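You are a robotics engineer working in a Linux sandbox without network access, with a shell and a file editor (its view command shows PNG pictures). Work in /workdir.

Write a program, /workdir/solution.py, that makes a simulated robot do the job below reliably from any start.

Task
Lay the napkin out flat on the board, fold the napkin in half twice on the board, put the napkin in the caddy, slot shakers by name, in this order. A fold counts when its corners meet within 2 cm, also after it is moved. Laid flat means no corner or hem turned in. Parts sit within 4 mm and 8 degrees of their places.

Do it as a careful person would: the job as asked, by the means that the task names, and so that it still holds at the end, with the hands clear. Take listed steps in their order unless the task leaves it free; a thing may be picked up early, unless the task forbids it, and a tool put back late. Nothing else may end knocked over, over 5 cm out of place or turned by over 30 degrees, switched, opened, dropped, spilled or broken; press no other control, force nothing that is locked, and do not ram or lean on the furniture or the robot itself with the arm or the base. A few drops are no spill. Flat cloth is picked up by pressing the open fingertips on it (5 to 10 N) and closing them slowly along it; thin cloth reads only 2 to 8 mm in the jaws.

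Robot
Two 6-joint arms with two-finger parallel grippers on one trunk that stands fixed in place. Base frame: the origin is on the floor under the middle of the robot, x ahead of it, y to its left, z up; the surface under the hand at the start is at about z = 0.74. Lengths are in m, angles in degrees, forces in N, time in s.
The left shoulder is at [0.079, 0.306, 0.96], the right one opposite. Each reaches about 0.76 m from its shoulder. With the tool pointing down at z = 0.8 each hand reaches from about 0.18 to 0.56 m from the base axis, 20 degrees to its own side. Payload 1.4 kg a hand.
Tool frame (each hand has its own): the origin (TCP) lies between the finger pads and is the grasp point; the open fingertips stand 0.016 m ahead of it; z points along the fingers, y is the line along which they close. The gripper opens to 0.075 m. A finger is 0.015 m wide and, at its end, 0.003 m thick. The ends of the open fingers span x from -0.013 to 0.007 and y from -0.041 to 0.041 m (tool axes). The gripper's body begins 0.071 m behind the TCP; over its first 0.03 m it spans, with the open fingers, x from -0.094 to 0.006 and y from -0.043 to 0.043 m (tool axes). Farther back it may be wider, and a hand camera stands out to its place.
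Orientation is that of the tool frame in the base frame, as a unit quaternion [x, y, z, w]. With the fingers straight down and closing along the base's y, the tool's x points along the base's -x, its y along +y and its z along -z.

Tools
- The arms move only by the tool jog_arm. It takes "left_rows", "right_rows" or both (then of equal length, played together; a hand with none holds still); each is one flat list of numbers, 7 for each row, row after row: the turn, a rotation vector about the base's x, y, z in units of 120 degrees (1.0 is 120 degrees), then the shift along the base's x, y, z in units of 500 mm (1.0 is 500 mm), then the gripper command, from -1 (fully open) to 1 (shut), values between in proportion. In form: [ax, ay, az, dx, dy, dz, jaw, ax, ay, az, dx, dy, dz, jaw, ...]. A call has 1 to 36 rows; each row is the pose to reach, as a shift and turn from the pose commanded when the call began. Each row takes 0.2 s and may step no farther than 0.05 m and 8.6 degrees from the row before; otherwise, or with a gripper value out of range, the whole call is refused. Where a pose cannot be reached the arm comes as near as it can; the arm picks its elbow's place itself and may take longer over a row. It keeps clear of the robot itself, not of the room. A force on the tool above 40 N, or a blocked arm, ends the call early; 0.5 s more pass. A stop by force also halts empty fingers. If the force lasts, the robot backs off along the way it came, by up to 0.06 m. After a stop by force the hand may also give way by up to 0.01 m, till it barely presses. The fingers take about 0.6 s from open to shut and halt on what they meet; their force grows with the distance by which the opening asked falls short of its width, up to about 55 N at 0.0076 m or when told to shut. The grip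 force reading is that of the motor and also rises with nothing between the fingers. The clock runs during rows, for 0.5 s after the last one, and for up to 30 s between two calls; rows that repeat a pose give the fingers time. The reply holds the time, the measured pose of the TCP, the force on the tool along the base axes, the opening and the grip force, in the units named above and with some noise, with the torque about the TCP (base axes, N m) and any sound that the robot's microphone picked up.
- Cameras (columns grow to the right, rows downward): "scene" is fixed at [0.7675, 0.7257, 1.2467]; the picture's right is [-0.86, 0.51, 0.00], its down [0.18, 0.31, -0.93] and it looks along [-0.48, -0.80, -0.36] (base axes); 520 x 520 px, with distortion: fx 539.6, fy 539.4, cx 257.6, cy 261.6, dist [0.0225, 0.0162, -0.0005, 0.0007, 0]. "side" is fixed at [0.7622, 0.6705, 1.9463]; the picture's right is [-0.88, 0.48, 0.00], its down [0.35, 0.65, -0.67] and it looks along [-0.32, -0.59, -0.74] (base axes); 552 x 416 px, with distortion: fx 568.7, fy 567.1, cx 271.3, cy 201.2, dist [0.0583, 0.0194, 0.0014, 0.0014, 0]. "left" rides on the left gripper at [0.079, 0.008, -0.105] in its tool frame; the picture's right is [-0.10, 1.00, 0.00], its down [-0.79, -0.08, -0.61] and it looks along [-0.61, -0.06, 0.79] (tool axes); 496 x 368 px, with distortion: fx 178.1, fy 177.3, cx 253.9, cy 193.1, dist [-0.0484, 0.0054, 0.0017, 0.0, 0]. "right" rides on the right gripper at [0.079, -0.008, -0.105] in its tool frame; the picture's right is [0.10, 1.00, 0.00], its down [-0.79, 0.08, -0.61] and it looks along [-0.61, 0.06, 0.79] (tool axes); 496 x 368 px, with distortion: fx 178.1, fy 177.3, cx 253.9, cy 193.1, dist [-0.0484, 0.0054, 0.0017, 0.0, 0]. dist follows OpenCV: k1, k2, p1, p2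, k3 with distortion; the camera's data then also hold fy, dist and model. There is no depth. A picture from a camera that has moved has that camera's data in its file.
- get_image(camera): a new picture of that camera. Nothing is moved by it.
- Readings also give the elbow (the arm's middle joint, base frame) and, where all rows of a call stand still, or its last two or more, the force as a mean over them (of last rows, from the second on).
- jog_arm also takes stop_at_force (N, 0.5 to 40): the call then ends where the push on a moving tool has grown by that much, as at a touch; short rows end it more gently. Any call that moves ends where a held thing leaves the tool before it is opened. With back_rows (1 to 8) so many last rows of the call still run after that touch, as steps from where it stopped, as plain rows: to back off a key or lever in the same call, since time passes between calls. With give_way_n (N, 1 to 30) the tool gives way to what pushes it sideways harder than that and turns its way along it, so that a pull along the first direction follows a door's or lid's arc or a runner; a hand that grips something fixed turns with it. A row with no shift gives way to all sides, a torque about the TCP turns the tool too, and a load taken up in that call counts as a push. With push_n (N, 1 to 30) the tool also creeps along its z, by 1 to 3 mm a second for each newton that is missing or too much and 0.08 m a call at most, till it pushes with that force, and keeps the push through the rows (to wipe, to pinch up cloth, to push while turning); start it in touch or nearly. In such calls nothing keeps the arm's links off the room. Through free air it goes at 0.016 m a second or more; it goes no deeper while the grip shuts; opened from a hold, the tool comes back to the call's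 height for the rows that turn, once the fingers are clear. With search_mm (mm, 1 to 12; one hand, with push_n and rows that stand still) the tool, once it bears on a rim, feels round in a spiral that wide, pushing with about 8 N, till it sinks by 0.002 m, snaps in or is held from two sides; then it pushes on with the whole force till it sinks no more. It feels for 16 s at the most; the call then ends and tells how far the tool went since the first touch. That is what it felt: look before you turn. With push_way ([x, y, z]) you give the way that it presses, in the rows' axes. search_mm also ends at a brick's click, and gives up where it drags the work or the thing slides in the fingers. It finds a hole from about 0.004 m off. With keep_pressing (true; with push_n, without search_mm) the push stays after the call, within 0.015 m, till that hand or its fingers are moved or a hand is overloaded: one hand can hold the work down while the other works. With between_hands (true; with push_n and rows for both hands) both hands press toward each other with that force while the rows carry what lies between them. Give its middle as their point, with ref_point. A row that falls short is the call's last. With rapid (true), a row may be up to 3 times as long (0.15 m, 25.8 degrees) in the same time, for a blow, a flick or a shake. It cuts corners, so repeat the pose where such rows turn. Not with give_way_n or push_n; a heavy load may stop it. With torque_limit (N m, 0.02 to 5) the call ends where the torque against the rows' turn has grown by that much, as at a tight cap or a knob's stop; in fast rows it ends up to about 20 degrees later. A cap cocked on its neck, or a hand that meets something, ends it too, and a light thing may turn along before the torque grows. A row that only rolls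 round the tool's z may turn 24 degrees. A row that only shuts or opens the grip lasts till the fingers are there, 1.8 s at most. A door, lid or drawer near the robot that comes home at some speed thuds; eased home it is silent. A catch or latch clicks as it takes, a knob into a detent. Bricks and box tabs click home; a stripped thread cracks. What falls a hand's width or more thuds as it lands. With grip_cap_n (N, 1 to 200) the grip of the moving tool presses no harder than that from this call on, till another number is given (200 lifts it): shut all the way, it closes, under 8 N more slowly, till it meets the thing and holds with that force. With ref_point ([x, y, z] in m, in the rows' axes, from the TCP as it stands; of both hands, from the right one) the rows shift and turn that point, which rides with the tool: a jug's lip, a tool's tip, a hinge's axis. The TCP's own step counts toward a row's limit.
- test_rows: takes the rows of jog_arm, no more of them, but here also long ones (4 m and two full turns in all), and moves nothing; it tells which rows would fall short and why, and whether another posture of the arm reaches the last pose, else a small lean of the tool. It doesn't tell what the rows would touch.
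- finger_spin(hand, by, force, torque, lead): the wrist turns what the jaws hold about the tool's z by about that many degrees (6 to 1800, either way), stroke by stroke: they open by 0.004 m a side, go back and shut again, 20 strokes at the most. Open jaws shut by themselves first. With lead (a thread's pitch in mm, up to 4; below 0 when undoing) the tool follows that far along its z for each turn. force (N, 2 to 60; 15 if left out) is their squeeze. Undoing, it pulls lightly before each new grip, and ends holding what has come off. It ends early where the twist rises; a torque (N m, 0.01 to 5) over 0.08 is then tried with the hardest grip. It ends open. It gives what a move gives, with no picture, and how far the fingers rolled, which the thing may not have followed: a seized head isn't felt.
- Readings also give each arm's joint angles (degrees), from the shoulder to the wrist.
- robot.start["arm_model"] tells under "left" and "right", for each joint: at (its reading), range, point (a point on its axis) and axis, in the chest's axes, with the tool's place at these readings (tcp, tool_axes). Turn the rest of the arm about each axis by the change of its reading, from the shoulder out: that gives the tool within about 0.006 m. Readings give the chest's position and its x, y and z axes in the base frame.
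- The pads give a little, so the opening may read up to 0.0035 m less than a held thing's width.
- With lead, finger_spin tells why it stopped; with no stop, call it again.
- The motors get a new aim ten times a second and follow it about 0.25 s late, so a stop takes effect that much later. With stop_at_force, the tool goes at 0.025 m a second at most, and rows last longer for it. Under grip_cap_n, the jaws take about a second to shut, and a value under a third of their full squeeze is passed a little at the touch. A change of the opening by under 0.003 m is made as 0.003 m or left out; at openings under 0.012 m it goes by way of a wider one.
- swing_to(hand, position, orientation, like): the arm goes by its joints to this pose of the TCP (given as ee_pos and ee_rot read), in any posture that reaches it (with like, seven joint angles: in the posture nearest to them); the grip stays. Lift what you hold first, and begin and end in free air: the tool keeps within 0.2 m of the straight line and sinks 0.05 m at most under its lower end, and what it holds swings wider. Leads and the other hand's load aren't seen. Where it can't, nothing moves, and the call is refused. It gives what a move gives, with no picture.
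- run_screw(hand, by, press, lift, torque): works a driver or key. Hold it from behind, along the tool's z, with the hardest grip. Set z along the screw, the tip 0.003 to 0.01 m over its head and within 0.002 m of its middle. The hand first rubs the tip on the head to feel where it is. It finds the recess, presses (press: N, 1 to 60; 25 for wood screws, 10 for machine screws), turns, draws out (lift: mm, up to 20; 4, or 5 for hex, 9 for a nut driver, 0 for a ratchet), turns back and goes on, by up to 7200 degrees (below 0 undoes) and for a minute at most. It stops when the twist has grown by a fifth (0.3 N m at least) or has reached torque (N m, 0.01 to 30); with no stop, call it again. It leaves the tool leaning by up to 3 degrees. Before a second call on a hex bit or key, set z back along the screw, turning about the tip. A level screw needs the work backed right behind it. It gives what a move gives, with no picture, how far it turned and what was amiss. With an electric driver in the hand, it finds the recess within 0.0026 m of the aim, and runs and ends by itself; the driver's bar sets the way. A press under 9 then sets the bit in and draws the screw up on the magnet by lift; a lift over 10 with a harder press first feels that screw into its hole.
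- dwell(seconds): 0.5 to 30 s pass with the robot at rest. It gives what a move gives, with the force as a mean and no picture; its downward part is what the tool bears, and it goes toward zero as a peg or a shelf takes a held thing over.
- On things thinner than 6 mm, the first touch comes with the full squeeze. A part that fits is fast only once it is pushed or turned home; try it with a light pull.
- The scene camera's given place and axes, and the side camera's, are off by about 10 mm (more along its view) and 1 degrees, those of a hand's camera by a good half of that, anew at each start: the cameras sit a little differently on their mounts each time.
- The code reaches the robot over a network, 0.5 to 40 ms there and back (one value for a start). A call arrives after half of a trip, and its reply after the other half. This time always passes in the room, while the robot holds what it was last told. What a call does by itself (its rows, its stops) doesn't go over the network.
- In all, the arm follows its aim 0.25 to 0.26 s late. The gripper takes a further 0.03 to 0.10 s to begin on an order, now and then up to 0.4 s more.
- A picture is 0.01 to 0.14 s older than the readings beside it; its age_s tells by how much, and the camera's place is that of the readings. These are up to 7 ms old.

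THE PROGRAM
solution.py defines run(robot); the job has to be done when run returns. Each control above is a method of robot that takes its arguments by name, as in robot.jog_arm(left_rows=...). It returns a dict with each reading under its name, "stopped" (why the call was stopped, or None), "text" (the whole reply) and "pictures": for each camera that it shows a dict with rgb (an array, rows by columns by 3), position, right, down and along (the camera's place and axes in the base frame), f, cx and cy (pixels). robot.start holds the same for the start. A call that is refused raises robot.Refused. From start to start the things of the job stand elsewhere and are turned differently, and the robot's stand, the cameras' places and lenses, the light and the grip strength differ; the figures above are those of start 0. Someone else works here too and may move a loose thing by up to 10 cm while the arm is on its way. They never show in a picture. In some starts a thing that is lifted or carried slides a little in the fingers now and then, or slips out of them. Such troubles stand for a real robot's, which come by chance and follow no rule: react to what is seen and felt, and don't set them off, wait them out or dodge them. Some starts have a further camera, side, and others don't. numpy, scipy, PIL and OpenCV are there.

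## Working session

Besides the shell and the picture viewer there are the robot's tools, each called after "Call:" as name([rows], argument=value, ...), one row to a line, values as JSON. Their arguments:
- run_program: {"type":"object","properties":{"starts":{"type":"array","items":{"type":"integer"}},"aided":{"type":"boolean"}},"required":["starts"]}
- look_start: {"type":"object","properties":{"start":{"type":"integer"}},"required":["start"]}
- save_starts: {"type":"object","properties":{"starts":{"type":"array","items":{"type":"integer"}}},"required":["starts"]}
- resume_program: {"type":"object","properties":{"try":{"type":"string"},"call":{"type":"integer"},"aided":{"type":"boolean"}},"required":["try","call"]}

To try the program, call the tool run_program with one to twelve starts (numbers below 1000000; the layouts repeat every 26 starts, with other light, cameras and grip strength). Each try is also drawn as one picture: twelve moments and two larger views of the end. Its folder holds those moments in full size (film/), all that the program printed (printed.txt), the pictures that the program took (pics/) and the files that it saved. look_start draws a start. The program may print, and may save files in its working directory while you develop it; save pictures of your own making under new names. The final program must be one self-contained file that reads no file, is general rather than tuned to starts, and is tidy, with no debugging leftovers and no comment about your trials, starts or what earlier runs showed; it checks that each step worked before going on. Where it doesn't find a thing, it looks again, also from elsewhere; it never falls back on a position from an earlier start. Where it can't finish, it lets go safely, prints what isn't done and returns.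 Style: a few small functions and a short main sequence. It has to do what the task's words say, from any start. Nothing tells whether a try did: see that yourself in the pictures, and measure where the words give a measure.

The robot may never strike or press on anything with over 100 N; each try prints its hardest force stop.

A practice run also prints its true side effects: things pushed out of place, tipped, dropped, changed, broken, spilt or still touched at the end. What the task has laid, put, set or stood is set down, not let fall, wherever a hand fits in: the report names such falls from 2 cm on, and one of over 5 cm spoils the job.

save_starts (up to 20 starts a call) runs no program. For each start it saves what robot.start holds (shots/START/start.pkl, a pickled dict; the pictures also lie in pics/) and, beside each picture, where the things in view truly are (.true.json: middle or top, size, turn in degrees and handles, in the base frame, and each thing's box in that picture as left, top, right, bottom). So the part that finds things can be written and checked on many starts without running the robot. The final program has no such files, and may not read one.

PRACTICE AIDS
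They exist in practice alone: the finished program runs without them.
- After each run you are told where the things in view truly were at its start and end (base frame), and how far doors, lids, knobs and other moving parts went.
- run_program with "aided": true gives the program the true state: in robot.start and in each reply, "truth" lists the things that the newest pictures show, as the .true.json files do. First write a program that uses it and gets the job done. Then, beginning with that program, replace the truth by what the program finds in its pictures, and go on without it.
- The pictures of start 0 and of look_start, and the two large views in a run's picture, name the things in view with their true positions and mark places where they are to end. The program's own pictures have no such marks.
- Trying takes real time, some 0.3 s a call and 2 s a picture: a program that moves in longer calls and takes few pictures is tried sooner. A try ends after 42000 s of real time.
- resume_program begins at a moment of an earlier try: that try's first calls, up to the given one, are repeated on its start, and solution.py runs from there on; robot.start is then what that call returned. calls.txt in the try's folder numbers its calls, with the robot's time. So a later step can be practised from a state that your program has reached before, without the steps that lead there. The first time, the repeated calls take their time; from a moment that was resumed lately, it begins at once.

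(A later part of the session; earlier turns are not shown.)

```bash
cd /workdir; cat parts/10_geometry.py parts/30_world.py parts/40_rig.py parts/50_napkin_sight.py
```

```text
"""Lay a napkin flat, fold it twice, put it in the caddy and slot the shakers by name."""
from collections import namedtuple

import cv2
import numpy as np
from scipy import ndimage
from scipy.optimize import linear_sum_assignment
from scipy.spatial.transform import Rotation

HANDS = ("left", "right")
AHEAD, LEFT, UP = np.eye(3)
TABLE_Z = 0.74
BOARD_SIZE = np.array([0.38, 0.40, 0.022])
CADDY_SIZE = np.array([0.33, 0.26, 0.03])
COMPARTMENT_SIZE = np.array([0.246, 0.243])
COMPARTMENT_MIDDLE = np.array([-0.036, 0.0, 0.006])
NAPKIN_SIDE = 0.318
CORNER_SIGNS = np.array([[1, 1, 0], [-1, 1, 0], [-1, -1, 0], [1, -1, 0]])      # anticlockwise from the far left
BOARD_Z = TABLE_Z + BOARD_SIZE[2]
CLEAR_Z = 0.88                                     # fingertips at this height pass over everything
PLATFORM_EDGE = np.array([0.165, 0.0, 0.875])      # the upper front edge of the robot's own platform
FULL_OPENING = 0.075
TIP = np.array([0.0, 0.0, 0.016])                  # between the fingertips, in tool axes
FINGER_POINT = np.array([0.004, 0.039, 0.016])     # the point of an open finger that its camera sees
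CAMERA_PLACE = np.array([0.079, 0.0, -0.105])


class Unfinished(Exception):
    """A step could not be done."""


# ---------------------------------------------------------------- geometry

def unit(v):
    v = np.asarray(v, float)
    return v / (np.linalg.norm(v, axis=-1, keepdims=True) + 1e-12)


def at_height(xy, z):
    return np.array([xy[0], xy[1], z])


def turn(rotvec):
    return cv2.Rodrigues(np.asarray(rotvec, float))[0]


def rotvec_of(R):
    return Rotation.from_matrix(R).as_rotvec()


def direction(degrees):
    return np.array([np.cos(np.radians(degrees)), np.sin(np.radians(degrees)), 0.0])


def heading_of(v):
    return np.degrees(np.arctan2(v[1], v[0]))


def wrap(degrees, period=360):
    return (degrees + period / 2) % period - period / 2


def pose(position, R=None):
    T = np.eye(4)
    T[:3, 3] = position
    if R is not None:
        T[:3, :3] = R
    return T


def apply(T, points):
    return np.asarray(points, float) @ T[:3, :3].T + T[:3, 3]


def shifted(T, step):
    return pose(T[:3, 3] + step, T[:3, :3])


def nudged(T, twist):
    return pose(T[:3, 3] + twist[:3], turn(twist[3:]) @ T[:3, :3])


def leaned(T, rotvec):
    """The tool turned about its fingertips."""
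    R = turn(rotvec) @ T[:3, :3]
    return pose(apply(T, TIP) - R @ TIP, R)


def yawed(degrees):
    return turn(np.radians(degrees) * UP)


def tool_pose(point, heading, tilt=0.0, held=TIP):
    """The tool with its point `held` at `point`, its fingers leaning by `tilt` toward `heading`."""
    R = yawed(heading) @ turn([0, -np.radians(tilt), 0]) @ np.diag([-1.0, 1.0, -1.0])
    return pose(point - R @ held, R)


class Arm:
    """The kinematics of one arm, with the errors by which it differs from its readings."""

    JOINTS = [0, 1, 3, 4, 5, 6]
    # Spread of: joint offsets, sag of three joints, shift and lean of the base, shift and turn of the camera.
    ERROR_SPREAD = np.r_[np.radians([1, 1, 1, 2, 2, 2.5]), [0.02, 0.02, 0.05], [0.006] * 3, [0.008, 0.015],
                         [0.006, 0.006, 0.015], [0.012] * 3]

    def __init__(self, model, chest):
        self.home = np.radians(model["at"])[self.JOINTS]
        self.limits = np.radians(model["range"])[self.JOINTS]
        self.limits[2, 0] = np.radians(33)          # a straighter elbow makes the arm unsteady
        self.points = np.array(model["point"])[self.JOINTS] + chest
        self.axes = unit(np.array(model["axis"])[self.JOINTS])
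        self.tool = pose(np.add(model["tcp"], chest), Rotation.from_matrix(np.transpose(model["tool_axes"])).as_matrix())
        self.base = self.points[0]

    def chain(self, q):
        T, points, axes = np.eye(4), [], []
        for point, axis, angle in zip(self.points, self.axes, q - self.home):
            points.append(apply(T, point))
            axes.append(T[:3, :3] @ axis)
            R = turn(axis * angle)
            T = T @ pose(point - R @ point, R)
        return T @ self.tool, np.array(points), np.array(axes)

    def correction(self, q, errors):
        """The transform from the tool's pose as read to its true pose."""
        read, points, axes = self.chain(q)
        lever = ((points[5] + 0.05 * read[:3, 2] - points[1:4]) * np.cross(axes[1:4], UP)).sum(1)
        true = self.chain(q + errors[:6] + np.r_[0, errors[6:9] * lever, 0, 0])[0]
        R = turn([errors[12], errors[13], 0])
        return pose(self.base - R @ self.base + errors[9:12], R) @ true @ np.linalg.inv(read)

    def solve(self, target, margin=0.03):
        """Joint angles for a pose, and by how far (m) they miss it."""
        offset = target[:3, 3] - self.base
        q = np.array([np.arctan2(offset[1], offset[0]) * self.axes[0, 2], 0.4, 1.4, 1.0, 1.57, 0.0])
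        for _ in range(30):
            T, points, axes = self.chain(q)
            error = np.r_[target[:3, 3] - T[:3, 3], 0.2 * rotvec_of(target[:3, :3] @ T[:3, :3].T)]
            jacobian = np.vstack([np.cross(axes, T[:3, 3] - points).T, 0.2 * axes.T])
            step = np.linalg.solve(jacobian.T @ jacobian + 2e-4 * np.eye(6), jacobian.T @ error)
            moved = np.clip(q + step * min(1, 0.6 / (np.abs(step).max() + 1e-9)), *(self.limits + [margin, -margin]).T)
            if np.abs(moved - q).max() < 1e-3:
                break
            q = moved
        return q, np.linalg.norm(error)


# ---------------------------------------------------------------- calibration

class World:
    """Estimates the arms' errors and the poses of board and caddy together, from the hands' pictures."""

    PARTS = {"left": slice(0, 20), "right": slice(20, 40), "board": slice(40, 43), "caddy": slice(43, 46)}
    BOXES = {"board": (BOARD_SIZE, is_board), "caddy": (CADDY_SIZE, is_caddy)}
    PLAY = np.r_[[0.001] * 3, [0.003] * 3]          # what the joints' play adds to one picture
    LOST = np.array([0.025, 0.025, 0.06])

    def __init__(self, start):
        self.arms = {hand: Arm(start["arm_model"][hand], start["chest position"]) for hand in HANDS}
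        self.state = np.zeros(46)
        self.covariance = np.diag(np.r_[Arm.ERROR_SPREAD, Arm.ERROR_SPREAD, self.LOST, self.LOST] ** 2)

    def reset(self, name, xy):
        part = self.PARTS[name]
        self.state[part] = [xy[0], xy[1], 0]
        self.covariance[part, :] = self.covariance[:, part] = 0
        self.covariance[part, part] = np.diag(self.LOST ** 2)

    def loosen(self):
        """Allows for board and caddy having slid a little."""
        self.covariance[40:, 40:] += np.diag(np.tile([0.003, 0.003, 0.008], 2) ** 2)

    def frame(self, name, state=None):
        """The frame of the board or caddy, at the middle of its underside."""
        x, y, yaw = (self.state if state is None else state)[self.PARTS[name]]
        return pose([x, y, TABLE_Z], turn(yaw * UP))

    def correction(self, hand, q, state=None):
        return self.arms[hand].correction(q, (self.state if state is None else state)[self.PARTS[hand]])

    def mount(self, hand, state=None):
        """The true camera in the frame of the camera as given."""
        errors = (self.state if state is None else state)[self.PARTS[hand]]
        return pose(errors[14:17], turn(errors[17:20]))

    def update(self, measure, parts, rounds):
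        """An iterated Kalman update. `measure(state, round)` gives a residual function of the state and the play."""
        prior = np.r_[self.state, np.zeros(6)]
        information = np.zeros((52, 52))
        information[:46, :46] = np.linalg.inv(self.covariance)
        information[46:, 46:] = np.diag(self.PLAY ** -2.0)
        active = np.r_[tuple(self.PARTS[part] for part in parts) + (slice(46, 52),)]
        state, total = prior.copy(), information
        for scale in rounds:
            residual = measure(state, scale)
            for _ in range(3):
                error = residual(state)
                jacobian = np.zeros((len(error), 52))
                for k in active:
                    jacobian[:, k] = (residual(state + 1e-5 * np.eye(52)[k]) - error) / 1e-5
                weighted = jacobian.T / (1 + (error / scale) ** 2)
                total = information + weighted @ jacobian
                state -= np.linalg.solve(total, weighted @ error + information @ (state - prior))
        self.state, self.covariance = state[:46], np.linalg.inv(total)[:46, :46]
        return state

    def register(self, hand, view, q, rough=False):
        """Fits a hand's picture to the outlines of board and caddy; returns how many edge points of each were found and in view."""
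        given, counts = view.given_pose, {}

        def camera(state):
            return nudged(self.correction(hand, q, state) @ given @ self.mount(hand, state), state[46:])

        def measure(state, scale):
            view.pose, edges = camera(state), {}
            for name, (size, belongs) in self.BOXES.items():
                T = self.frame(name, state)
                points, outward, along = box_outline(size, apply(np.linalg.inv(T), view.place))
                found, uv, normal = find_edges(view, apply(T, points), outward @ T[:3, :3].T, along @ T[:3, :3].T,
                                               belongs, round(6 * scale))
                edges[name] = points[found], uv, normal
                counts[name] = found.sum(), view.colours(apply(T, points))[1].sum()

            def residual(state):
                T = camera(state)
                return np.concatenate([((view.project(apply(self.frame(name, state), points), T) - uv) * normal).sum(1)
                                       for name, (points, uv, normal) in edges.items()])
            return residual

        view.pose = camera(self.update(measure, (hand, "board", "caddy"), (5, 3, 1.5, 0.5) if rough else (1.5, 0.5)))
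        return counts

    def register_fingers(self, hand, view, brightness):
        """Fits the camera's mount to where it sees the open fingertips; returns whether it saw both."""
        points = apply(view.tool_in_camera, [FINGER_POINT * [1, -1, 1], FINGER_POINT])
        seen = [find_fingertip(brightness, uv) for uv in view.project(points, self.mount(hand))]
        if any(tip is None for tip in seen):
            return False
        self.update(lambda *_: lambda state: 2 * (view.project(points, self.mount(hand, state)) - seen).ravel(),
                    (hand,), (100,))
        return True


# ---------------------------------------------------------------- moving and looking

MOST_ROWS = 36


def twist_between(A, B):
    return np.r_[B[:3, 3] - A[:3, 3], rotvec_of(B[:3, :3] @ A[:3, :3].T)]


def rows_of(steps):
    """Each hand's steps of (shift and turn, opening) in the units of the robot's rows."""
    return {hand + "_rows": [float(value) for twist, opening in hand_steps for value in
                             (*np.degrees(twist[3:]) / 120, *twist[:3] / 0.5, 1 - 2 * min(opening / FULL_OPENING, 1))]
            for hand, hand_steps in steps.items()}


def other(hand):
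    return HANDS[hand == "left"]


def side_of(hand):
    return 1 if hand == "left" else -1


class Rig:
    """The robot, commanded and read in true poses."""

    def __init__(self, robot):
        self.robot, self.reading = robot, robot.start
        self.world = World(robot.start)
        self.openings = {hand: robot.start[hand + "_finger_gap"] for hand in HANDS}
        self.loads = {}                             # points round what a hand holds, in its tool axes
        self.aims = {}                              # the pose, as read, that each hand was last sent to
        self.busy = set()                           # hands that hold cloth
        self.handled = None                         # the name of the shaker that was gripped last
        self.whites = {name: white_of(View(picture)) for name, picture in robot.start["pictures"].items()}

    def joints(self, hand):
        return np.radians(self.reading[hand + "_joint angles"])[Arm.JOINTS]

    def read_pose(self, hand):
        return pose(self.reading[hand + "_ee_pos"], Rotation.from_quat(self.reading[hand + "_ee_rot"]).as_matrix())

    def tool(self, hand):
        return self.world.correction(hand, self.joints(hand)) @ self.read_pose(hand)

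    def tip(self, hand):
        return apply(self.tool(hand), TIP)

    def gap(self, hand):
        return self.reading[hand + "_finger_gap"]

    def bearing(self, hand, point):
        return heading_of(np.subtract(point[:2], self.world.arms[hand].base[:2]))

    def distance(self, hand, point):
        return np.linalg.norm(np.subtract(point[:2], self.world.arms[hand].base[:2]))

    def as_read(self, hand, target):
        """The reading that belongs to a true pose."""
        return np.linalg.inv(self.world.correction(hand, self.world.arms[hand].solve(target)[0])) @ target

    def reaches(self, hand, target):
        return self.world.arms[hand].solve(self.as_read(hand, target), 0.06)[1] < 0.001

    def eased(self, hand, target):
        """The pose, leaned about the fingertips by as little as brings it within reach and clear of the arm's base."""
        tip = apply(target, TIP)
        outward = direction(self.bearing(hand, tip))
        axis, crowding = np.cross(outward, UP), min((0.21 - self.distance(hand, tip)) / 0.05, 1)
        if crowding > 0 and tip[2] < 0.92:
            return leaned(target, -axis * max(np.radians(24) * crowding + np.arcsin(target[:3, 2] @ outward), 0))
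        poses = (leaned(target, axis * lean) for lean in np.radians(np.arange(0, 85, 3)))
        return next((T for T in poses if self.reaches(hand, T)), target)

    def allows(self, hand, target):
        """Whether the hand can take this pose without leaning."""
        return self.reaches(hand, target) and np.allclose(self.eased(hand, target), target)

    def jog(self, steps, **options):
        """Plays rows of (shift and turn, opening) for each hand; returns why they ended early, if they did."""
        self.openings.update({hand: hand_steps[-1][1] for hand, hand_steps in steps.items()})
        self.reading = self.robot.jog_arm(**rows_of(steps), **options)
        return self.reading["stopped"]

    def outset(self, hand, taut):
        """The pose from which a move is reckoned: it makes up for what the last one fell short by, but not along taut cloth."""
        T = self.read_pose(hand)
        return T if taut is None else shifted(T, taut * (taut @ (self.aims[hand] - T)[:3, 3]))

    def route(self, paths, speed, taut):
        """Each hand's poses, as read, at the outset and after each row of the way through its path."""
        paths = {hand: [self.outset(hand, taut)] +
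                 [self.as_read(hand, self.eased(hand, T)) for T in np.reshape(path, (-1, 4, 4))] for hand, path in paths.items()}
        poses = {hand: path[:1] for hand, path in paths.items()}
        for k in range(1, len(next(iter(paths.values())))):
            legs = {hand: path[k - 1:k + 1] for hand, path in paths.items()}
            count = max(max(np.linalg.norm(twist_between(A, B)[:3]) / (0.2 * speed),
                            np.linalg.norm(twist_between(A, B)[3:]) / 0.135) for A, B in legs.values())
            for hand, (A, B) in legs.items():
                poses[hand] += [nudged(A, share * twist_between(A, B)) for share in np.linspace(0, 1, int(count) + 2)[1:]]
        return poses

    def steps_along(self, route):
        return {hand: [(twist_between(poses[0], T), self.openings[hand]) for T in poses[1:]] for hand, poses in route.items()}

    def go(self, paths, speed=0.2, taut=None, **options):
        """Moves the hands together through their poses; returns why the move was stopped, if it was."""
        route = self.route(paths, speed, taut)
        for first in range(0, len(next(iter(route.values()))) - 1, MOST_ROWS):
            part = {hand: poses[first:first + MOST_ROWS + 1] for hand, poses in route.items()}
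            self.aims.update({hand: poses[-1] for hand, poses in part.items()})
            if self.jog(self.steps_along(part), **options):
                return self.reading["stopped"]
            if "out of reach" in self.reading["text"] and any(
                    np.linalg.norm((self.read_pose(hand) - poses[-1])[:3, 3]) > 0.02 for hand, poses in part.items()):
                return "out of reach"
        return None

    def have_room(self, paths, taut=None):
        """Whether the arms can follow these paths without meeting the robot or each other."""
        route = self.route(paths, 0.2, taut)
        kept = np.unique(np.linspace(0, len(next(iter(route.values()))) - 1, MOST_ROWS + 1).round().astype(int))
        route = {hand: [poses[k] for k in kept] for hand, poses in route.items()}
        return "would meet" not in self.robot.test_rows(**rows_of(self.steps_along(route)))["text"]

    def settle(self, targets, tolerance=0.0015, tries=3):
        """Takes out what the joints' friction leaves of a move."""
        for _ in range(tries):
            off = {hand: T for hand, T in targets.items() if np.linalg.norm((self.tool(hand) - T)[:3, 3]) > tolerance}
            if not off or self.go(off):
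                break

    def grip(self, openings, rows=1, wait=0, **options):
        """Changes the openings evenly over so many rows, with the hands at rest."""
        steps = {hand: [(np.zeros(6), value) for value in
                        np.r_[[self.openings[hand]] * wait, np.linspace(self.openings[hand], opening, rows + 1)[1:]]]
                 for hand, opening in openings.items()}
        return self.jog(steps, **options)

    def rise(self, hands, height, speed=0.15):
        """Lifts the fingertips of these hands straight up to this height."""
        low = {hand: height - self.tip(hand)[2] for hand in hands if self.tip(hand)[2] < height - 0.005}
        return low and self.go({hand: shifted(self.tool(hand), step * UP) for hand, step in low.items()}, speed)

    def rest_pose(self, hand):
        heading = 45 * side_of(hand)
        return tool_pose(at_height(self.world.arms[hand].base + 0.3 * direction(heading), 0.97), heading)

    def ways(self, targets, height=CLEAR_Z):
        """Paths to these poses above all that stands on the table; a free hand without one makes way."""
        paths = {}
        for hand in HANDS:
            if hand not in self.busy:
                T = targets.get(hand, self.rest_pose(hand))
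                above = self.eased(hand, shifted(T, max(height - apply(T, TIP)[2], 0) * UP))
                paths[hand] = [self.halfway(hand, above), above, T]
        return paths

    def travel(self, targets, height=CLEAR_Z):
        self.rise([hand for hand in HANDS if hand not in self.busy], height)
        return self.go(self.ways(targets, height))

    def halfway(self, hand, target):
        """The pose halfway to the target, with the wrist turned the way that its joints allow."""
        arm = self.world.arms[hand]
        R = arm.chain((self.joints(hand) + arm.solve(target)[0]) / 2)[0][:3, :3]
        return pose((self.tip(hand) + apply(target, TIP)) / 2 - R @ TIP, R)

    def nearer(self, point):
        return min(HANDS, key=lambda hand: self.distance(hand, point))

    def view_of(self, name, picture):
        view = View(picture)
        view.rgb /= self.whites[name]
        return view

    def picture(self, hand, margin):
        """A picture from a hand's camera, posed as far as the arm's errors are known."""
        view = self.view_of(hand, self.robot.get_image(camera=hand)["pictures"][hand])
        view.given_pose, view.tool_in_camera = view.pose, np.linalg.inv(view.pose) @ self.read_pose(hand)
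        view.pose = view.pose @ self.world.mount(hand)
        view.hide_gripper(self.read_pose(hand), self.gap(hand), margin)
        if hand in self.loads:
            view.hide(apply(self.read_pose(hand), self.loads[hand]), 8)
        view.pose = self.world.correction(hand, self.joints(hand)) @ view.pose
        return view

    def look(self, hand, rough=False):
        """A picture from a hand's camera, with its true pose."""
        view = self.picture(hand, 10 if rough else 3)
        view.edge_counts = self.world.register(hand, view, self.joints(hand), rough)
        view.tool = view.pose @ np.linalg.inv(self.world.mount(hand)) @ view.tool_in_camera
        return view

    def viewing_pose(self, hand, point, height, heading):
        """A pose from which the hand's camera sees the point well clear of the fingers."""
        for tilt in range(0, 50, 5):
            for z in (height, height - 0.03):
                T = tool_pose(at_height(point, z), heading, tilt, held=np.zeros(3))
                ray, camera = T[:3, :3] @ unit([-0.25, 0, 0.97]), apply(T, CAMERA_PLACE)
                T = shifted(T, point - camera - ray * (point[2] - camera[2]) / ray[2])
                T = shifted(T, max(PLATFORM_EDGE[0] + 0.02 - apply(T, CAMERA_PLACE)[0], 0) * AHEAD)
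                if self.reaches(hand, T):
                    return T
        return T

    def look_at(self, hand, point, height, heading, rough=False):
        self.travel({hand: self.viewing_pose(hand, point, height, heading)})
        return self.look(hand, rough)


def board_top(rig):
    return shifted(rig.world.frame("board"), BOARD_SIZE[2] * UP)


def compartment(rig):
    return rig.world.frame("caddy") @ pose(COMPARTMENT_MIDDLE)


def place_roughly(rig, views):
    """Finds the board under the napkin and the caddy beside it; returns whether both were found."""
    napkin = find_checks(views)
    board = None if napkin is None else find_rectangle(views, is_board, BOARD_SIZE, napkin, 0.15)
    caddy = None if board is None else find_rectangle(views, is_caddy, CADDY_SIZE, board, 0.55)
    if caddy is not None:
        rig.world.reset("board", board)
        rig.world.reset("caddy", caddy)
    return caddy is not None


def survey(rig):
    """Finds board and caddy, and calibrates both arms on them."""
    views = [rig.view_of(name, picture) for name, picture in rig.robot.start["pictures"].items()]
    for aim in ((0.42, 0.2), (0.42, -0.2), (0.42, 0.45), (0.42, -0.5), None):
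        if place_roughly(rig, views):
            break
        if aim is None:
            raise Unfinished("board and caddy are not to be seen")
        hand = rig.nearer(aim)
        rig.travel({hand: rig.viewing_pose(hand, at_height(aim, BOARD_Z), 1.0, 0)})
        views.append(rig.picture(hand, 10))
    first = rig.nearer(board_top(rig)[:3, 3])
    for hand in (first, other(first)):
        middle = board_top(rig)[:3, 3]
        bearing = rig.bearing(hand, middle)
        rig.travel({hand: rig.viewing_pose(hand, middle, 1.0, 0.7 * bearing)})
        if hand == first:
            place_roughly(rig, [rig.picture(hand, 10)] + views[:1])
        seen = [rig.look(hand, rough=True), rig.look_at(hand, middle, 0.93, bearing / 2 - 35, rough=True)]
        rig.world.register_fingers(hand, seen[0], np.max([view.rgb.max(2) for view in seen], axis=0))
        rig.look_at(hand, middle, 0.95, bearing / 2 + 35)


# ---------------------------------------------------------------- seeing the napkin

def disc(radius):
    return cv2.getStructuringElement(cv2.MORPH_ELLIPSE, (2 * radius + 1,) * 2)


def reshape_mask(mask, operation, radius):
    return cv2.morphologyEx(mask.astype(np.uint8), operation, disc(radius)) > 0


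def fit_line(points):
    """The direction of the line through these points and a point on it, as four numbers."""
    return cv2.fitLine(points[:, :2].astype(np.float32), cv2.DIST_L2, 0, 0.01, 0.01).ravel()


def cloth_on_board(rgb, on_board):
    """The share of cloth at each cell of a picture, by how much of the wood's yellow is missing."""
    red, yellow = tones(rgb)[1:]
    checks = reshape_mask(is_check(rgb) | on_board & (red > 0.2 + 1.5 * np.abs(yellow)), cv2.MORPH_OPEN, 2)
    near = reshape_mask(checks, cv2.MORPH_DILATE, 28)
    yellow = (rgb[..., 1] - rgb[..., 2]) / (rgb[..., 0] + 4)
    if not checks.any() or not (on_board & ~near).any():
        return np.zeros(checks.shape)
    wood, cloth = np.median(yellow[on_board & ~near]), np.median(yellow[checks])
    share = np.clip((wood - yellow) / (wood - cloth), 0, 1)
    return np.where(on_board, share * near, reshape_mask(checks, cv2.MORPH_CLOSE, 14))


class Napkin:
    """The outline of the napkin, in steps of a millimetre, and its four corners, anticlockwise from the far left."""

    def __init__(self, mask, grid, z):
        contours = cv2.findContours(mask.astype(np.uint8), cv2.RETR_EXTERNAL, cv2.CHAIN_APPROX_NONE)[0]
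        contour = max(contours, key=cv2.contourArea)
        self.area = cv2.contourArea(contour) * grid.step ** 2 / NAPKIN_SIDE ** 2
        points = ndimage.gaussian_filter1d(grid.place(contour[:, 0, ::-1]), 2, axis=0, mode="wrap")
        run = np.r_[0, np.cumsum(np.linalg.norm(np.diff(points, axis=0), axis=1))]
        marks = np.arange(0, run[-1], 0.001)
        self.outline = np.c_[np.interp(marks, run, points[:, 0]), np.interp(marks, run, points[:, 1]), np.full(len(marks), z)]
        self.middle = at_height(grid.place(np.argwhere(mask).mean(0)), z)
        self.yaw = wrap(-cv2.minAreaRect(contour)[2], 90)
        self.axis = heading_of(np.linalg.eigh(np.cov(np.argwhere(mask).T))[1][:, 1])
        self.marks = [np.argmax(self.outline @ direction(self.yaw + angle)) for angle in (45, 135, -135, -45)]
        self.corners = self.outline[self.marks]

    def farthest(self, way):
        return self.outline[np.argmax(self.outline @ way)]

    def stretch(self, start, stop):
        return self.outline[np.arange(start, stop) % len(self.outline)]

    def inward(self, k):
        """The way from a corner into the cloth."""
        return unit(self.stretch(self.marks[k] - 50, self.marks[k] + 50).mean(0) - self.corners[k])

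    def side_middle(self, k):
        middle = (self.corners[k] + self.corners[(k + 1) % 4]) / 2
        return self.outline[np.linalg.norm(self.outline - middle, axis=1).argmin()]

    def sides(self):
        """The lengths of the left, near, right and far side."""
        return np.linalg.norm(np.roll(self.corners, -1, 0) - self.corners, axis=1)

    def bluntness(self, k):
        """By how much a corner falls short of the point where its two hems would meet."""
        lines = [fit_line(self.stretch(self.marks[k] + a, self.marks[k] + b)) for a, b in ((-70, -25), (25, 70))]
        steps = np.linalg.lstsq(np.c_[lines[0][:2], -lines[1][:2]], lines[1][2:] - lines[0][2:], rcond=None)[0]
        return (self.corners[k, :2] - lines[0][2:] - steps[0] * lines[0][:2]) @ self.inward(k)[:2]

    def shortfalls(self):
        return np.maximum(NAPKIN_SIDE - self.sides(), 0)

    def flaws(self):
        """How much cloth seems to be missing at each corner."""
        return self.shortfalls() + np.roll(self.shortfalls(), 1) + [2 * abs(self.bluntness(k)) for k in range(4)]

    def measures(self, length, width):
        """Whether the outline is about that of a rectangle of this length along x and this width."""
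        return np.abs(self.sides() - np.tile([length, width], 2)).max() < 0.04 and \
            abs(self.area - length * width / NAPKIN_SIDE ** 2) < 0.06

    def is_flat(self):
        return self.area > 0.93 and self.shortfalls().max() < 0.016 and max(map(self.bluntness, range(4))) < 0.01


def napkin_on_board(rig, views):
    board = board_top(rig)
    grid = Grid(board[:3, 3], BOARD_SIZE + 0.2, 0.001)
    on_board = (np.abs((grid.xy - board[:2, 3]) @ board[:2, :2]) < BOARD_SIZE[:2] / 2 - 0.005).all(-1)
    total, weights = np.zeros(grid.shape), np.full(grid.shape, 1e-9)
    for view in views:
        rgb, seen = grid.picture(view, BOARD_Z + 0.002)
        weight = seen / (((grid.xy - view.place[:2]) ** 2).sum(-1) + (view.place[2] - BOARD_Z) ** 2) ** 2
        total += weight * cloth_on_board(rgb * seen[..., None], on_board & seen)
        weights += weight
    mask = reshape_mask(total / weights > 0.55, cv2.MORPH_OPEN, 3)
    return Napkin(mask, grid, BOARD_Z) if mask.sum() > 8000 else None


def see_napkin(rig):
    """Looks at the near and the far half of the board, with the other hand too if that shows no napkin."""
    rig.world.loosen()
    board = board_top(rig)
    hand = rig.nearer(board[:3, 3])
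    for hand in (hand, other(hand)):
        rig.openings[hand] = 0.0
        napkin = napkin_on_board(rig, [rig.look_at(hand, apply(board, x * AHEAD), 0.96, 0) for x in (-0.085, 0.09)])
        if napkin:
            return napkin
    raise Unfinished("the napkin is not to be seen on the board")


def see_napkin_at_caddy(rig):
    """Finds the folded napkin by its red squares, in the caddy or on the way there."""
    rig.world.loosen()
    middle = compartment(rig)[:3, 3]
    grid, checks = Grid(middle + 0.2 * LEFT, (0.5, 0.8), 0.001), False
    hand = rig.nearer(middle)
    rig.openings[hand] = 0.0
    for y in (0, 0.25):
        rgb, seen = grid.picture(rig.look_at(hand, middle + y * LEFT, 0.97, 0), BOARD_Z)
        local = apply(np.linalg.inv(compartment(rig)), np.dstack([grid.xy, np.zeros(grid.shape)]))
        labels = (local[..., 0] > COMPARTMENT_SIZE[0] / 2 - 0.005) & (np.abs(local[..., 1]) < CADDY_SIZE[1] / 2)
        checks = checks | reshape_mask(is_check(rgb) & seen & ~labels, cv2.MORPH_OPEN, 3)
        mask = reshape_mask(checks, cv2.MORPH_CLOSE, 16)
        if mask.sum() > 14000:
            return Napkin(mask, grid, BOARD_Z)
    raise Unfinished("the folded napkin is not to be seen")
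```

```bash
cd /workdir; cat dev/debug.py exp/base.py exp/wrap.py exp/r4.py exp/s1.py; cat tmp/ed.py; cat tmp/mk3.py
```

```text
# ---- development only
import pickle, os, time, sys, traceback
np.set_printoptions(suppress=True, linewidth=200, precision=3)
class Spy:
    def __init__(s, robot):
        s.r, s.start, s.Refused, s.n = robot, robot.start, robot.Refused, 0
        s.truth = robot.start.get("truth"); s.calls = []; s.t = 0; s.boards = [t for t in s.truth or [] if t["name"] == "board"]
    def __getattr__(s, name):
        def call(**kw):
            if s.t > CAP[0] or time.time() > WALL[0]: raise TimeoutError("cap")
            r = getattr(s.r, name)(**kw); s.n += 1; s.t = r.get("t", s.t)
            if r.get("truth"): s.truth = r["truth"]
            s.boards = s.boards or [t for t in s.truth or [] if t["name"] == "board"]
            if r.get("stopped"): log("STOPPED", r["stopped"])
            for k in r:
                if "out of reach" in k or "short" in k: log(k, r[k])
            s.calls.append((name, kw, {k: v for k, v in r.items() if k != "pictures"}))
            return r
        return call
SPY = [None]; CAP = [1500]; WALL = [time.time() + 1e5]
def log(*a):
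    with open("log.txt", "a") as f: print("[%d %.0fs]" % (SPY[0].n, SPY[0].t), *a, file=f)
def truth(name, key="centre"):
    v = np.array([t[key] for t in SPY[0].truth if t["name"] == name and key in t][0])
    if RIG and key in ("centre", "top", "own_corners", "corners"):
        b = [t for t in SPY[0].boards if "yaw" in t][0]
        v = apply(RIG[0].world.frame("board") @ np.linalg.inv(pose([*b.get("top", b.get("centre"))[:2], TABLE_Z], turn(np.radians(b["yaw"] + 90) * UP))), v)
    return v
RIG = []; LIGHT = [None]
def snap(tag, cams=("scene",)):
    for c in cams:
        if c in ("side",) and c not in SIDE: continue
        im = SPY[0].get_image(camera=c)["pictures"][c]["rgb"]
        cv2.imwrite("s%03d_%s_%s.png" % (SPY[0].n, tag, c), im[..., ::-1])
    t = [t for t in SPY[0].truth or [] if t["name"] == "napkin"]
    if t: log("snap", tag, t[0]["own_corners"], {k: v for k, v in t[0].items() if k not in ("own_corners", "corners", "name")})
SIDE = ["side"]
def keep(tag, obj):
    pickle.dump(obj.__dict__ if isinstance(obj, View) else obj, open("k%03d_%s.pkl" % (SPY[0].n, tag), "wb"))
def checkpoint(rig, **extra):
    pickle.dump(({k: v for k, v in rig.__dict__.items() if k not in ("robot", "world")}, rig.world.state, rig.world.covariance, dict(extra, start=LIGHT[0], boards=SPY[0].boards)), open("cp%03d.pkl" % SPY[0].n, "wb"))
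    log("checkpoint")
def restore(robot, path, start):
    class R0: pass
    d, state, covariance, extra = pickle.load(open(path, "rb"))
    r0 = R0(); r0.start = extra.get("start") or pickle.load(open("/workdir/shots/%d/start.pkl" % start, "rb")); LIGHT[0] = dict(r0.start, pictures={})
    rig = Rig(r0); rig.world.state, rig.world.covariance = state, covariance
    if extra.get("boards"): SPY[0].boards = extra["boards"]
    rig.__dict__.update(d); rig.robot = robot
    RIG[:] = [rig]
    if 'left_ee_pos' in robot.start: rig.reading = robot.start
    return rig, extra
def run(robot):
    SPY[0] = Spy(robot); LIGHT[0] = dict(robot.start, pictures={})
    try: experiment(SPY[0])
    except Exception: log(traceback.format_exc())
    finally: pickle.dump(SPY[0].calls, open("calls.pkl", "wb"))
X, Y = np.eye(3)[:2]
START = int(os.getcwd().split("start")[-1].split("_")[0]) if "start" in os.getcwd() else 0
def state(rig, tag, cams=()):
    for c in cams or ("scene",):
        im = SPY[0].get_image(camera=c)["pictures"][c]["rgb"]
        if cams: cv2.imwrite("s%03d_%s_%s.png" % (SPY[0].n, tag, c), im[..., ::-1])
    C = truth("napkin", "own_corners"); B = truth("board", "top")
    d = lambda i, j: int(round(1000 * np.linalg.norm(C[i] - C[j])))
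    log("@" + tag, ((C - B) * 1000).round().astype(int).tolist(), "sides", [d(0, 1), d(1, 2), d(2, 3), d(3, 0)], "diag", [d(0, 2), d(1, 3)],
        "open", truth("napkin", "lies_open"), "top", int(1000 * (truth("napkin", "top_z") - BOARD_Z)))
    return C
def resumed(robot, run, k):
    import glob
    return restore(robot, sorted(glob.glob("/workdir/runs/%s_start%d/cp*.pkl" % (run, START)))[k], START)[0]
def variant():
    L = open("/workdir/tmp/queue.txt").read().split("\n"); open("/workdir/tmp/queue.txt", "w").write("\n".join(L[1:]))
    log("variant", L[0]); return eval("dict(" + L[0] + ")")
def spread(C):
    return int(1000 * max(np.linalg.norm(a - b) for a in C for b in C))

def truth_now(rig):
    SPY[0].get_image(camera="scene"); return truth("napkin", "own_corners")
def pairs(rig, tag):
    """corners relative to the board, in the order far-left, near-left, near-right, far-right of the flat napkin"""
    C = truth_now(rig)[[1, 2, 3, 0]]; D = ((C - board_top(rig)[:3, 3]) * 1000).round().astype(int)
    log("#" + tag, D.tolist(), "L", (D[0] - D[1]).tolist(), "R", (D[3] - D[2]).tolist(), "spread", spread(C)); return C
AID = [True]
def note(rig, tag, views, napkin=None, point=None):
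    C = None
    line = ""
    if SPY[0].truth:
        C = truth("napkin", "own_corners"); B = board_top(rig)[:3, 3]
        err = [int(1000 * np.linalg.norm((C - p)[:, :2], axis=1).min()) for p in napkin.corners] if napkin else None
        line = "z%s open %.2f err %s" % (((C - B)[:, 2] * 1000).round().astype(int), truth("napkin", "lies_open"), np.array(err))
    if napkin: log("@" + tag[:6], line, "A%.2f" % napkin.area, (napkin.sides() * 1000).astype(int), "b%s" % np.array([int(1000 * napkin.bluntness(k)) for k in range(4)]))
    pickle.dump(dict(views=[dict(v.__dict__, rgb=v.rgb.astype(np.float16), free=v.free.astype(np.uint8)) for v in views], state=rig.world.state, C=C, open=truth("napkin", "lies_open") if C is not None else 0), open("k%03d_%s.pkl" % (SPY[0].n, tag), "wb"))
    z = BOARD_Z if point is None else point[2]
    g = Grid(board_top(rig)[:3, 3] if point is None else point, (0.44, 0.44) if point is None else (0.3, 0.3), 0.001); P = [g.picture(v, z + 0.002) for v in views]
    w = [s * (1e-6 + np.exp(-np.linalg.norm(g.xy - v.place[:2] - [0.05, 0], axis=-1) / 0.01 + 20)) for (c, s), v in zip(P, views)]
    im = np.clip(sum(c * k[..., None] for (c, s), k in zip(P, w)) / (sum(w)[..., None] + 1e-12), 0, 255).astype(np.uint8)[..., ::-1].copy()
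    for c in [] if C is None else C: cv2.circle(im, tuple(int(k) for k in g.cell(c)[::-1]), 4, (0, 255, 0), 1)
    for c in napkin.corners if napkin else []: cv2.circle(im, tuple(int(k) for k in g.cell(c)[::-1]), 2, (255, 255, 0), -1)
    cv2.imwrite("s%03d_%s.png" % (SPY[0].n, tag), im[::-1, ::-1]); checkpoint(rig)
TAG = ["start"]
_nob = napkin_on_board
def napkin_on_board(rig, views):
    n = _nob(rig, views); RIG[:] = [rig]; note(rig, TAG[0], views, n); return n
_pick_up = pick_up
ROCK = []
def rocked(rig, axes): ROCK.append([round(float(a @ rig.reading[h + "_torque"]) * 100) for h, a in axes.items()] + [round(rig.reading[h + "_contact_force"][2]) for h in axes])
def pick_up(rig, pinches, *a, **k):
    ROCK[:] = []; ok = _pick_up(rig, pinches, *a, **k); log("rock", np.array(ROCK).T.tolist())
    log("pick", ok, [(h[0], "t%d" % round(np.degrees(np.arccos(-p.pose(rig, h)[2, 2]))), ((rig.tip(h) - p.middle - p.drift * p.bite)[:2] * 1000).round().astype(int).tolist(), rig.gap(h)) for h, p in pinches.items()])
    return ok
def tagged(name):
    f = globals()[name]
    def g(*a, **k):
        TAG[0] = name[:11]; return f(*a, **k)
    globals()[name] = g
for name in ("draw_corners_out", "unroll_corner", "first_fold", "push_away", "second_fold"): tagged(name)

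def peeked(rig, hand, seen, spot, outward, both):
    snap2("peek", hand); C = truth("napkin", "own_corners"); near = np.argsort(np.linalg.norm((C - spot)[:, :2], axis=1))[:2]
    really = (C[near, 2] - BOARD_Z).min() > 0.025
    log("peek", both, really, seen and round(1000 * (seen.farthest(outward) - spot) @ outward), mm(C[near] - rig.tip(hand)), rig.gap(hand)); return really
def closed_truly(rig):
    return round(heading_of(truth("napkin") - truth("napkin", "own_corners").mean(0)))
def mm(v): return (np.asarray(v) * 1000).round().astype(int).tolist()
def snap2(tag, cam="scene"):
    im = SPY[0].get_image(camera=cam)["pictures"][cam]
    if cam != "scene":
        return cv2.imwrite("s%03d_%s.png" % (SPY[0].n, tag), cv2.resize(im["rgb"][10:330, 94:414], (440, 440))[..., ::-1])
    v = View(im); u = v.project(truth("napkin", "own_corners").mean(0) + 0.02 * UP).astype(int)
    a = np.pad(im["rgb"], ((120, 120), (120, 120), (0, 0)))[u[1]:u[1] + 240, u[0]:u[0] + 240]
    if a.size: cv2.imwrite("s%03d_%s.png" % (SPY[0].n, tag), cv2.resize(a, (440, 440))[..., ::-1])
def probe(tag):
    rig = RIG[0]; snap2("p" + tag); C = truth("napkin", "own_corners"); B = board_top(rig)[:3, 3]
    log("#" + tag, ((C - B) * 1000).round().astype(int).tolist(), "tips", [((rig.tip(h) - B) * 1000).round().astype(int).tolist() for h in HANDS], [rig.gap(h) for h in HANDS]); return C
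def result(rig, tag):
    C = truth_now(rig); D = ((C - board_top(rig)[:3, 3]) * 1000).round().astype(int)
    order = min(([0, 1, 2, 3], [0, 3, 1, 2], [0, 2, 1, 3]), key=lambda o: np.linalg.norm(D[o[0]] - D[o[1]]) + np.linalg.norm(D[o[2]] - D[o[3]]))
    log("=" + tag, D.tolist(), "pairs", [(D[order[k]] - D[order[k + 1]]).tolist() for k in (0, 2)], "spread", spread(C), "open", truth("napkin", "lies_open"), "top", int(1000 * (truth("napkin", "top_z") - BOARD_Z)))

def shaker_truth(rig):
    SPY[0].get_image(camera="scene"); return {t["name"].split()[0]: t for t in SPY[0].truth if t["name"].endswith("shaker")}
def in_caddy(p):
    c = [t for t in SPY[0].truth + SPY[0].start.get("truth", []) if t["name"] == "caddy"][0]; o = np.array(c["top"]) + [0.036, 0, -0.006] if "top" in c else np.array(c["centre"]) - [0, 0, 0.015]
    return np.array(p) - o
def held_truth():
    S = [t for t in SPY[0].truth if t["name"].endswith("shaker")]
    t = max(S, key=lambda t: t["centre"][2]) if HELD[0] is None else ([t for t in S if t["name"].startswith(HELD[0])] or [None])[0]
    return t and (t["name"][:3], (in_caddy(t["centre"]) * 1000).round().astype(int).tolist(), t["tilt"])
HELD = [None]
def aligned(rig, hand, miss):
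    if SPY[0].truth: log("  miss", (miss * 1000).round(1), "true", held_truth(), "gap", rig.gap(hand))
def pressed(rig, hand, h):
    snap2("pressed", hand)
    if SPY[0].truth: log("  pressed %.1f" % (h * 1000), "true", held_truth(), "F", rig.reading[hand + "_contact_force"])
def taken(rig, hand, tilt, name):
    HELD[0] = name; log("taken", hand, tilt, name, hand and rig.gap(hand), hand and hand in rig.loads and (rig.loads[hand][8:].mean(0) * 1000).round(1)); checkpoint(rig)
_look = Rig.look
def look(self, hand, rough=False):
    v = _look(self, hand, rough)
    if any(n > 25 and f < 0.3 * n for f, n in v.edge_counts.values()): log("few edges", {k: (int(a), int(b)) for k, (a, b) in v.edge_counts.items()})
    if TAG[0] == "shakers":
        pickle.dump(dict(view=dict(v.__dict__, rgb=v.rgb.astype(np.float16), free=v.free.astype(np.uint8)), state=self.world.state, hand=hand, truth=SPY[0].truth, load=self.loads.get(hand)), open("v%03d.pkl" % SPY[0].n, "wb"))
    return v
Rig.look = look
_cbp = cap_by_parallax
def cap_by_parallax(views, near):
    r = _cbp(views, near); log("  cap", None if r is None else ((r - near) * 1000).round(1), None if r is None else round(r[2], 3)); return r
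def stage(rig, name, f, *a):
    try: return f(rig, *a)
    except Unfinished as e: log("UNFINISHED", name, e)
def saved_napkin(rig, run, call):
    import glob
    views = []
    for d in pickle.load(open(glob.glob("/workdir/runs/%s_start%d/k%03d_*.pkl" % (run, START, call))[0], "rb"))["views"]:
        v = View.__new__(View); v.__dict__.update(d, rgb=d["rgb"].astype(np.float32), free=d["free"].astype(np.float32)); views.append(v)
    return _nob(rig, views)
def at_call(robot, run, call):
    rig = restore(robot, "/workdir/runs/%s_start%d/cp%03d.pkl" % (run, START, call), START)[0]; log("clock", time.strftime("%H:%M:%S")); return rig
def relook(rig, hand):
    try: napkin_on_board(rig, [rig.look(hand)])
    except Exception as e: log("relook", e)
VARIANTS = [dict(FLIP_SPAN=0.138, BRUSH=0.03), dict(FLIP_SPAN=0.128, BRUSH=0.03), dict(FLIP_SPAN=0.138, BRUSH=0.0)]
def clock(): log("clock", time.strftime("%H:%M:%S"), round(time.process_time()))
def experiment(robot):
    V = VARIANTS[START % 3]; log("V", V); globals().update(V); CAP[0] = 800; WALL[0] = time.time() + 85 * 60; clock()
    rig = Rig(robot); survey(rig); RIG[:] = [rig]
    n = fold_once(rig); clock()
    try: n, closed = fold_again(rig, n)
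    finally: clock()
    if spread(truth("napkin", "own_corners")) > 70: return
    TAG[0] = "carry"; put_in_caddy(rig, n, closed)
    log("in caddy", mm(apply(np.linalg.inv(compartment(rig)), truth_now(rig)))); clock()
fold_experiment = experiment
LYING = [False]
def probe_shaker(rig, hand, tag):
    if HELD[0] and SPY[0].truth and LYING[0]:
        snap2("q" + tag, hand); t = [t for t in SPY[0].truth if t["name"].startswith(HELD[0])]
        if t: log("  " + tag, HELD[0], mm(apply(np.linalg.inv(rig.tool(hand)), truth(t[0]["name"]))), "z", t[0]["centre"][2], "tilt", t[0].get("tilt"), "tip", mm(rig.tip(hand)), "gap", rig.gap(hand), rig.reading[hand + "_contact_force"])
_best_lying = best_lying
def best_lying(views, middle, reach, name, step, avoided=()):
    found = _best_lying(views, middle, reach, name, step, avoided)
    t = [t for t in SPY[0].truth if t["name"].startswith(name)]
    if t and t[0].get("tilt", 0) > 60:
        c = truth(t[0]["name"]); log("  truly", mm(c), t[0]["yaw"] + 90, t[0]["tilt"])
        if (found is None or np.linalg.norm((middle_of(found) - c)[:2]) > 0.03) and np.linalg.norm((c - middle)[:2]) < reach and all(np.linalg.norm((c - p)[:2]) > 0.08 for p in avoided):
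            log("  LYING MISSED"); axis = direction(t[0]["yaw"] + 90); found = Shaker(c + 0.038 * axis, axis, [name])
    return found
_move_lying, _move_standing = move_lying, move_standing
def move_lying(rig, shaker):
    HELD[0] = shaker.names[0]; LYING[0] = True; return _move_lying(rig, shaker)
def move_standing(*a):
    LYING[0] = False; return _move_standing(*a)
DROPS = {}
_carry = carry
def carry(rig, hand, target, height):
    drop = DROPS.get(HELD[0])
    if drop and not LYING[0] and holds_shaker(rig, hand) and (drop[0] != "board" or all_on_board(rig, [at_height(rig.tip(hand), BOARD_Z)], 0)):
        del DROPS[HELD[0]]; T = rig.tool(hand); step = np.zeros(3)
        if drop[0] == "table":
            rig.rise([hand], 0.92); step = board_top(rig)[:3, 3] + drop[1] - T[:3, 3]; step[2] = -0.01; rig.go({hand: shifted(T, step + 0.09 * UP)})
        rig.go({hand: shifted(T, step + 0.025 * UP)}, 0.08)
        rig.go({hand: pose(T[:3, 3] + step + 0.012 * UP, turn(np.radians(32) * unit(np.cross(direction(drop[2]), UP))) @ T[:3, :3])})
        rig.grip({hand: 0.07}, rows=1); rig.grip({hand: 0.07}, rows=4); rig.rise([hand], CLEAR_Z); log("DROPPED", HELD[0], drop); return False
    return _carry(rig, hand, target, height)
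def dump(rig):
    n = see_napkin(rig); goal = apply(compartment(rig), [-0.02, 0, 0])
    hand = min(HANDS, key=lambda hand: max(rig.distance(hand, n.middle), rig.distance(hand, goal)))
    for k in range(3):
        p = at_height(n.middle + [0.02 * k, 0, 0], BOARD_Z + 0.01); pinches = {hand: Pinch(p - 0.034 * LEFT, p + 0.034 * LEFT, 0)}
        pick_up(rig, pinches, 0.05)
        if rig.gap(hand) > 0.0006: break
        let_go(rig, pinches)
    rig.go({hand: [tool_pose(at_height(p, z), 0) for p, z in ((p, 0.99), (goal - [0.03, 0.03, 0], 0.99), (goal - [0.03, 0.03, 0], 0.9), (goal, 0.79))]}, 0.15)
    rig.grip({hand: 0.05}, rows=4); rig.rise([hand], CLEAR_Z + 0.03); rig.busy.clear(); snap2("dumped")
SHAKES = {1: {}, 21: {}, 12: {}, 5: {}, 15: {}, 14: {},
          13: dict(garlic=("table", [-0.02, 0.5, 0], 30)), 7: dict(garlic=("stand", 0, 0), chili=("board", 0, 40)), 2: dict(cheese=("stand", 0, -60), garlic=("board", 0, -30)),
          10: dict(garlic=("table", [0.14, 0.28, 0], 20), fennel=("board", 0, 0)), 9: dict(basil=("stand", 0, 60), fennel=("stand", 0, -20)), 23: dict(garlic=("table", [0.05, 0.5, 0], -50), basil=("stand", 0, 0))}
def experiment(robot):
    if not 3172 <= START < 3198: return fold_experiment(robot)
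    DROPS.update(SHAKES[START % 26]); globals()["SHAKER_GRIP"] = 45 if START % 2 else 30; CAP[0] = 800; WALL[0] = time.time() + 80 * 60; log("V", DROPS, SHAKER_GRIP, time.strftime("%H:%M:%S"))
    rig = Rig(robot); survey(rig); RIG[:] = [rig]
    dump(rig); TAG[0] = "shakers"; log("clock", time.strftime("%H:%M:%S"))
    stage(rig, "shakers", slot_shakers); log("clock", time.strftime("%H:%M:%S"))
def sub(f,a,b):
    f='/workdir/'+f; s=open(f).read(); assert s.count(a)==1,(f,a,s.count(a)); open(f,'w').write(s.replace(a,b))
def cut(f,a,b,new):
    f='/workdir/'+f; s=open(f).read(); i=s.index(a); j=s.index(b,i) if b else len(s); open(f,'w').write(s[:i]+new+s[j:])
exec(open('/workdir/tmp/mock.py').read())
def peeked(*a): return True
def closed_truly(r): return 0
def mm(v): return (np.asarray(v) * 1000).round().astype(int).tolist()
def result(*a): pass
_l=level
def level(rig,hands,rows=10):
    for h in hands: rig.robot.r[h+"_torque"]=np.zeros(3)
    _l(rig,hands,rows)
def log(*a):
    if a[0] in ("span","side","swivel","turned by"): OUT.append(str(a[-1]).replace(' ',''))
TAG=[0]
def relook(*a): pass
for k in (0,1,2,3,4,5,6,7,9,10,11,12,13,14,19,21,22,23):
    rig = make(k); B = board_top(rig)[:3, 3]
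    p = [max(B[0]-0.129,0.345),B[1]-0.005]; strip = rect(p[0], p[0] + 0.15, p[1] - 0.16, p[1] + 0.16)
    def napkin_on_board(rig, views):
        if len(rig.busy)<2: return strip
        if not hasattr(rig,"yy"):
            rig.s=-1 if rig.tip("right")[0]<rig.tip("left")[0] else 1; t=rig.tip(HANDS[::rig.s][0]); rig.yy=t[1]+rig.s*0.175; rig.xx=t[0]-0.03
        return rect(rig.xx,rig.xx+0.15,min(rig.yy,rig.yy-rig.s*0.15),max(rig.yy,rig.yy-rig.s*0.15))
    try:
        closed=second_fold(rig,strip,0.03); probe("end"); t=rig.robot.t
        sq=rect(rig.xx,rig.xx+0.155,min(rig.yy,rig.yy-rig.s*0.16),max(rig.yy,rig.yy-rig.s*0.16))
        g=onto_board(rig, compartment(rig)[:3, 3] + 0.04 * AHEAD, 0.12); swivel(rig,sq,g,wrap(-85-closed)); probe("end")
        draw_into_caddy(rig,rect(g[0]-0.078,g[0]+0.078,g[1]-0.078,g[1]+0.078),-50); probe("end")
    except Unfinished as e: OUT.append(str(e))
    print(k, B[:2], "%.0fs %.0fs" % (t,rig.robot.t-t), *OUT)
```

```bash
cd /workdir; cat tmp/rep.py | head -40; for r in 118 119; do for d in runs/${r}_start*/; do s=${d##*start}; s=${s%/}; p=$(grep -h "pick True \[('l'.*('r'" $d/log.txt | tail -1 | sed 's/.*pick True//'); q=$(grep -h "=strip" $d/log.txt | tail -1 | sed 's/.*pairs//; s/spread.*//'); k=$(grep -h slack1 $d/log.txt | tail -1| sed 's/.*slack1//'); echo $s L$((s%26)) $p $q $k; done; done
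```

```text
import sys,glob,cv2,numpy as np,re
# usage: rep.py run 'logregex' 'pat,pat' width rows_per_start(last n pictures) [starts]
run,rx,pats,w=sys.argv[1],sys.argv[2],sys.argv[3],int(sys.argv[4]); per=int(sys.argv[5]) if len(sys.argv)>5 else 1
ds=sorted((d for r in run.split(',') for d in glob.glob('/workdir/runs/%s_*'%r)),key=lambda d:(d.split('/')[-1][:3],int(d.split('start')[-1])))
if len(sys.argv)>6: ds=[d for d in ds if d.split('start')[-1] in sys.argv[6].split(',')]
rows=[]
for d in ds:
    s=d.split('start')[-1]
    if rx:
        for l in open(d+'/log.txt'):
            if re.search(rx,l): print(s,re.sub(r', ',',',l.rstrip().split('] ',1)[-1])[:210])
    ims=[]
    for p in pats.split(',') if pats else []:
        fs=sorted(glob.glob(d+'/s[0-9]*_'+p+'.png')); im=cv2.imread(fs[-1]) if fs else np.zeros((w,w,3),np.uint8)
        im=cv2.resize(im,(w,w),interpolation=cv2.INTER_AREA); cv2.putText(im,s+' '+p,(3,12),0,0.42,(0,255,255),1); ims.append(im)
    if ims: rows.append(np.hstack(ims))
if rows:
    while len(rows)%per: rows.append(rows[0]*0)
    cv2.imwrite('/workdir/tmp/m.png',np.vstack([np.hstack(rows[i:i+per]) for i in range(0,len(rows),per)]))
3198 L0 [('l', 't0', [3, -4], 0.0019), ('r', 't0', [1, 2], 0.002)] [[-4, -7, -1], [5, 10, 0]] 12
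3199 L1 [('l', 't0', [-1, -2], 0.002), ('r', 't0', [-4, 2], 0.0012)] [[-14, -9, -16], [3, 27, -1]] 12
3200 L2 [('l', 't0', [-2, 4], 0.0016), ('r', 't0', [-6, 4], 0.0024)] [[-7, -8, -11], [-1, 15, -3]] 9
3204 L6 [('l', 't0', [-3, -1], 0.0019), ('r', 't0', [-3, 1], 0.0019)] [[-10, -4, -1], [4, 7, -3]] 9
3205 L7 [('l', 't0', [2, 0], 0.0017), ('r', 't0', [-3, 4], 0.0017)] [[-20, -15, -22], [6, 11, 0]] 14
3207 L9 [('l', 't0', [1, 1], 0.0017), ('r', 't0', [-6, 4], 0.0017)] [[-1, -4, -1], [7, 10, 0]] 8
3208 L10 [('l', 't0', [1, 2], 0.0019), ('r', 't0', [0, 4], 0.0019)] [[-10, -9, -1], [-6, 9, -1]] 11
3213 L15 [('l', 't0', [-2, 2], 0.0016), ('r', 't0', [-3, 2], 0.0021)] [[-2, -9, 0], [3, 8, -12]] 10
3214 L16 [('l', 't0', [1, -3], 0.0018), ('r', 't0', [-6, 2], 0.002)] [[-5, -7, -1], [1, 7, 0]] 9
3215 L17 [('l', 't0', [-1, -1], 0.0015), ('r', 't0', [-2, 2], 0.0015)] [[-7, -9, -1], [-1, 7, -1]] 10
3217 L19 [('l', 't0', [-2, 5], 0.0016), ('r', 't0', [-10, 7], 0.0021)] [[-11, -6, -1], [4, 12, -8]] 7
3220 L22 [('l', 't0', [-3, -2], 0.0015), ('r', 't0', [-4, 1], 0.0021)] [[-10, -9, -1], [2, 13, 0]] 7
3149 L3 [('l', 't0', [-2, -1], 0.0018), ('r', 't0', [-2, 2], 0.002)] [[-6, -4, -1], [9, 29, 0]] 10
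3150 L4 [('l', 't0', [1, 2], 0.0018), ('r', 't0', [1, 3], 0.002)] [[-4, -6, -1], [4, 8, 0]] 13
3158 L12 [('l', 't0', [-6, 3], 0.0019), ('r', 't0', [-5, 4], 0.0016)] [[-5, -9, -1], [-3, 14, -1]] 10
3159 L13 [('l', 't0', [-5, -2], 0.0013), ('r', 't0', [-5, 0], 0.0021)] [[2, -21, 0], [-57, 8, -1]] 9
3160 L14
3173 L1
3184 L12
3203 L5 [('l', 't0', [-4, 1], 0.0016), ('r', 't12', [-4, -3], 0.0016)] [[-6, -11, -1], [1, 10, -9]] 7
3206 L8 [('l', 't0', [-2, 0], 0.0017), ('r', 't0', [-2, 5], 0.0017)] [[-11, -6, -1], [1, 14, -13]] 8
3209 L11
3219 L21 [('l', 't0', [-2, 2], 0.0016), ('r', 't0', [-3, 3], 0.0018)] [[-11, -11, -1], [-4, 8, -1]] 11
3221 L23 [('l', 't0', [2, -2], 0.0015), ('r', 't0', [-4, 3], 0.0019)] [[-7, -12, -10], [-18, 4, -1]] 12
```

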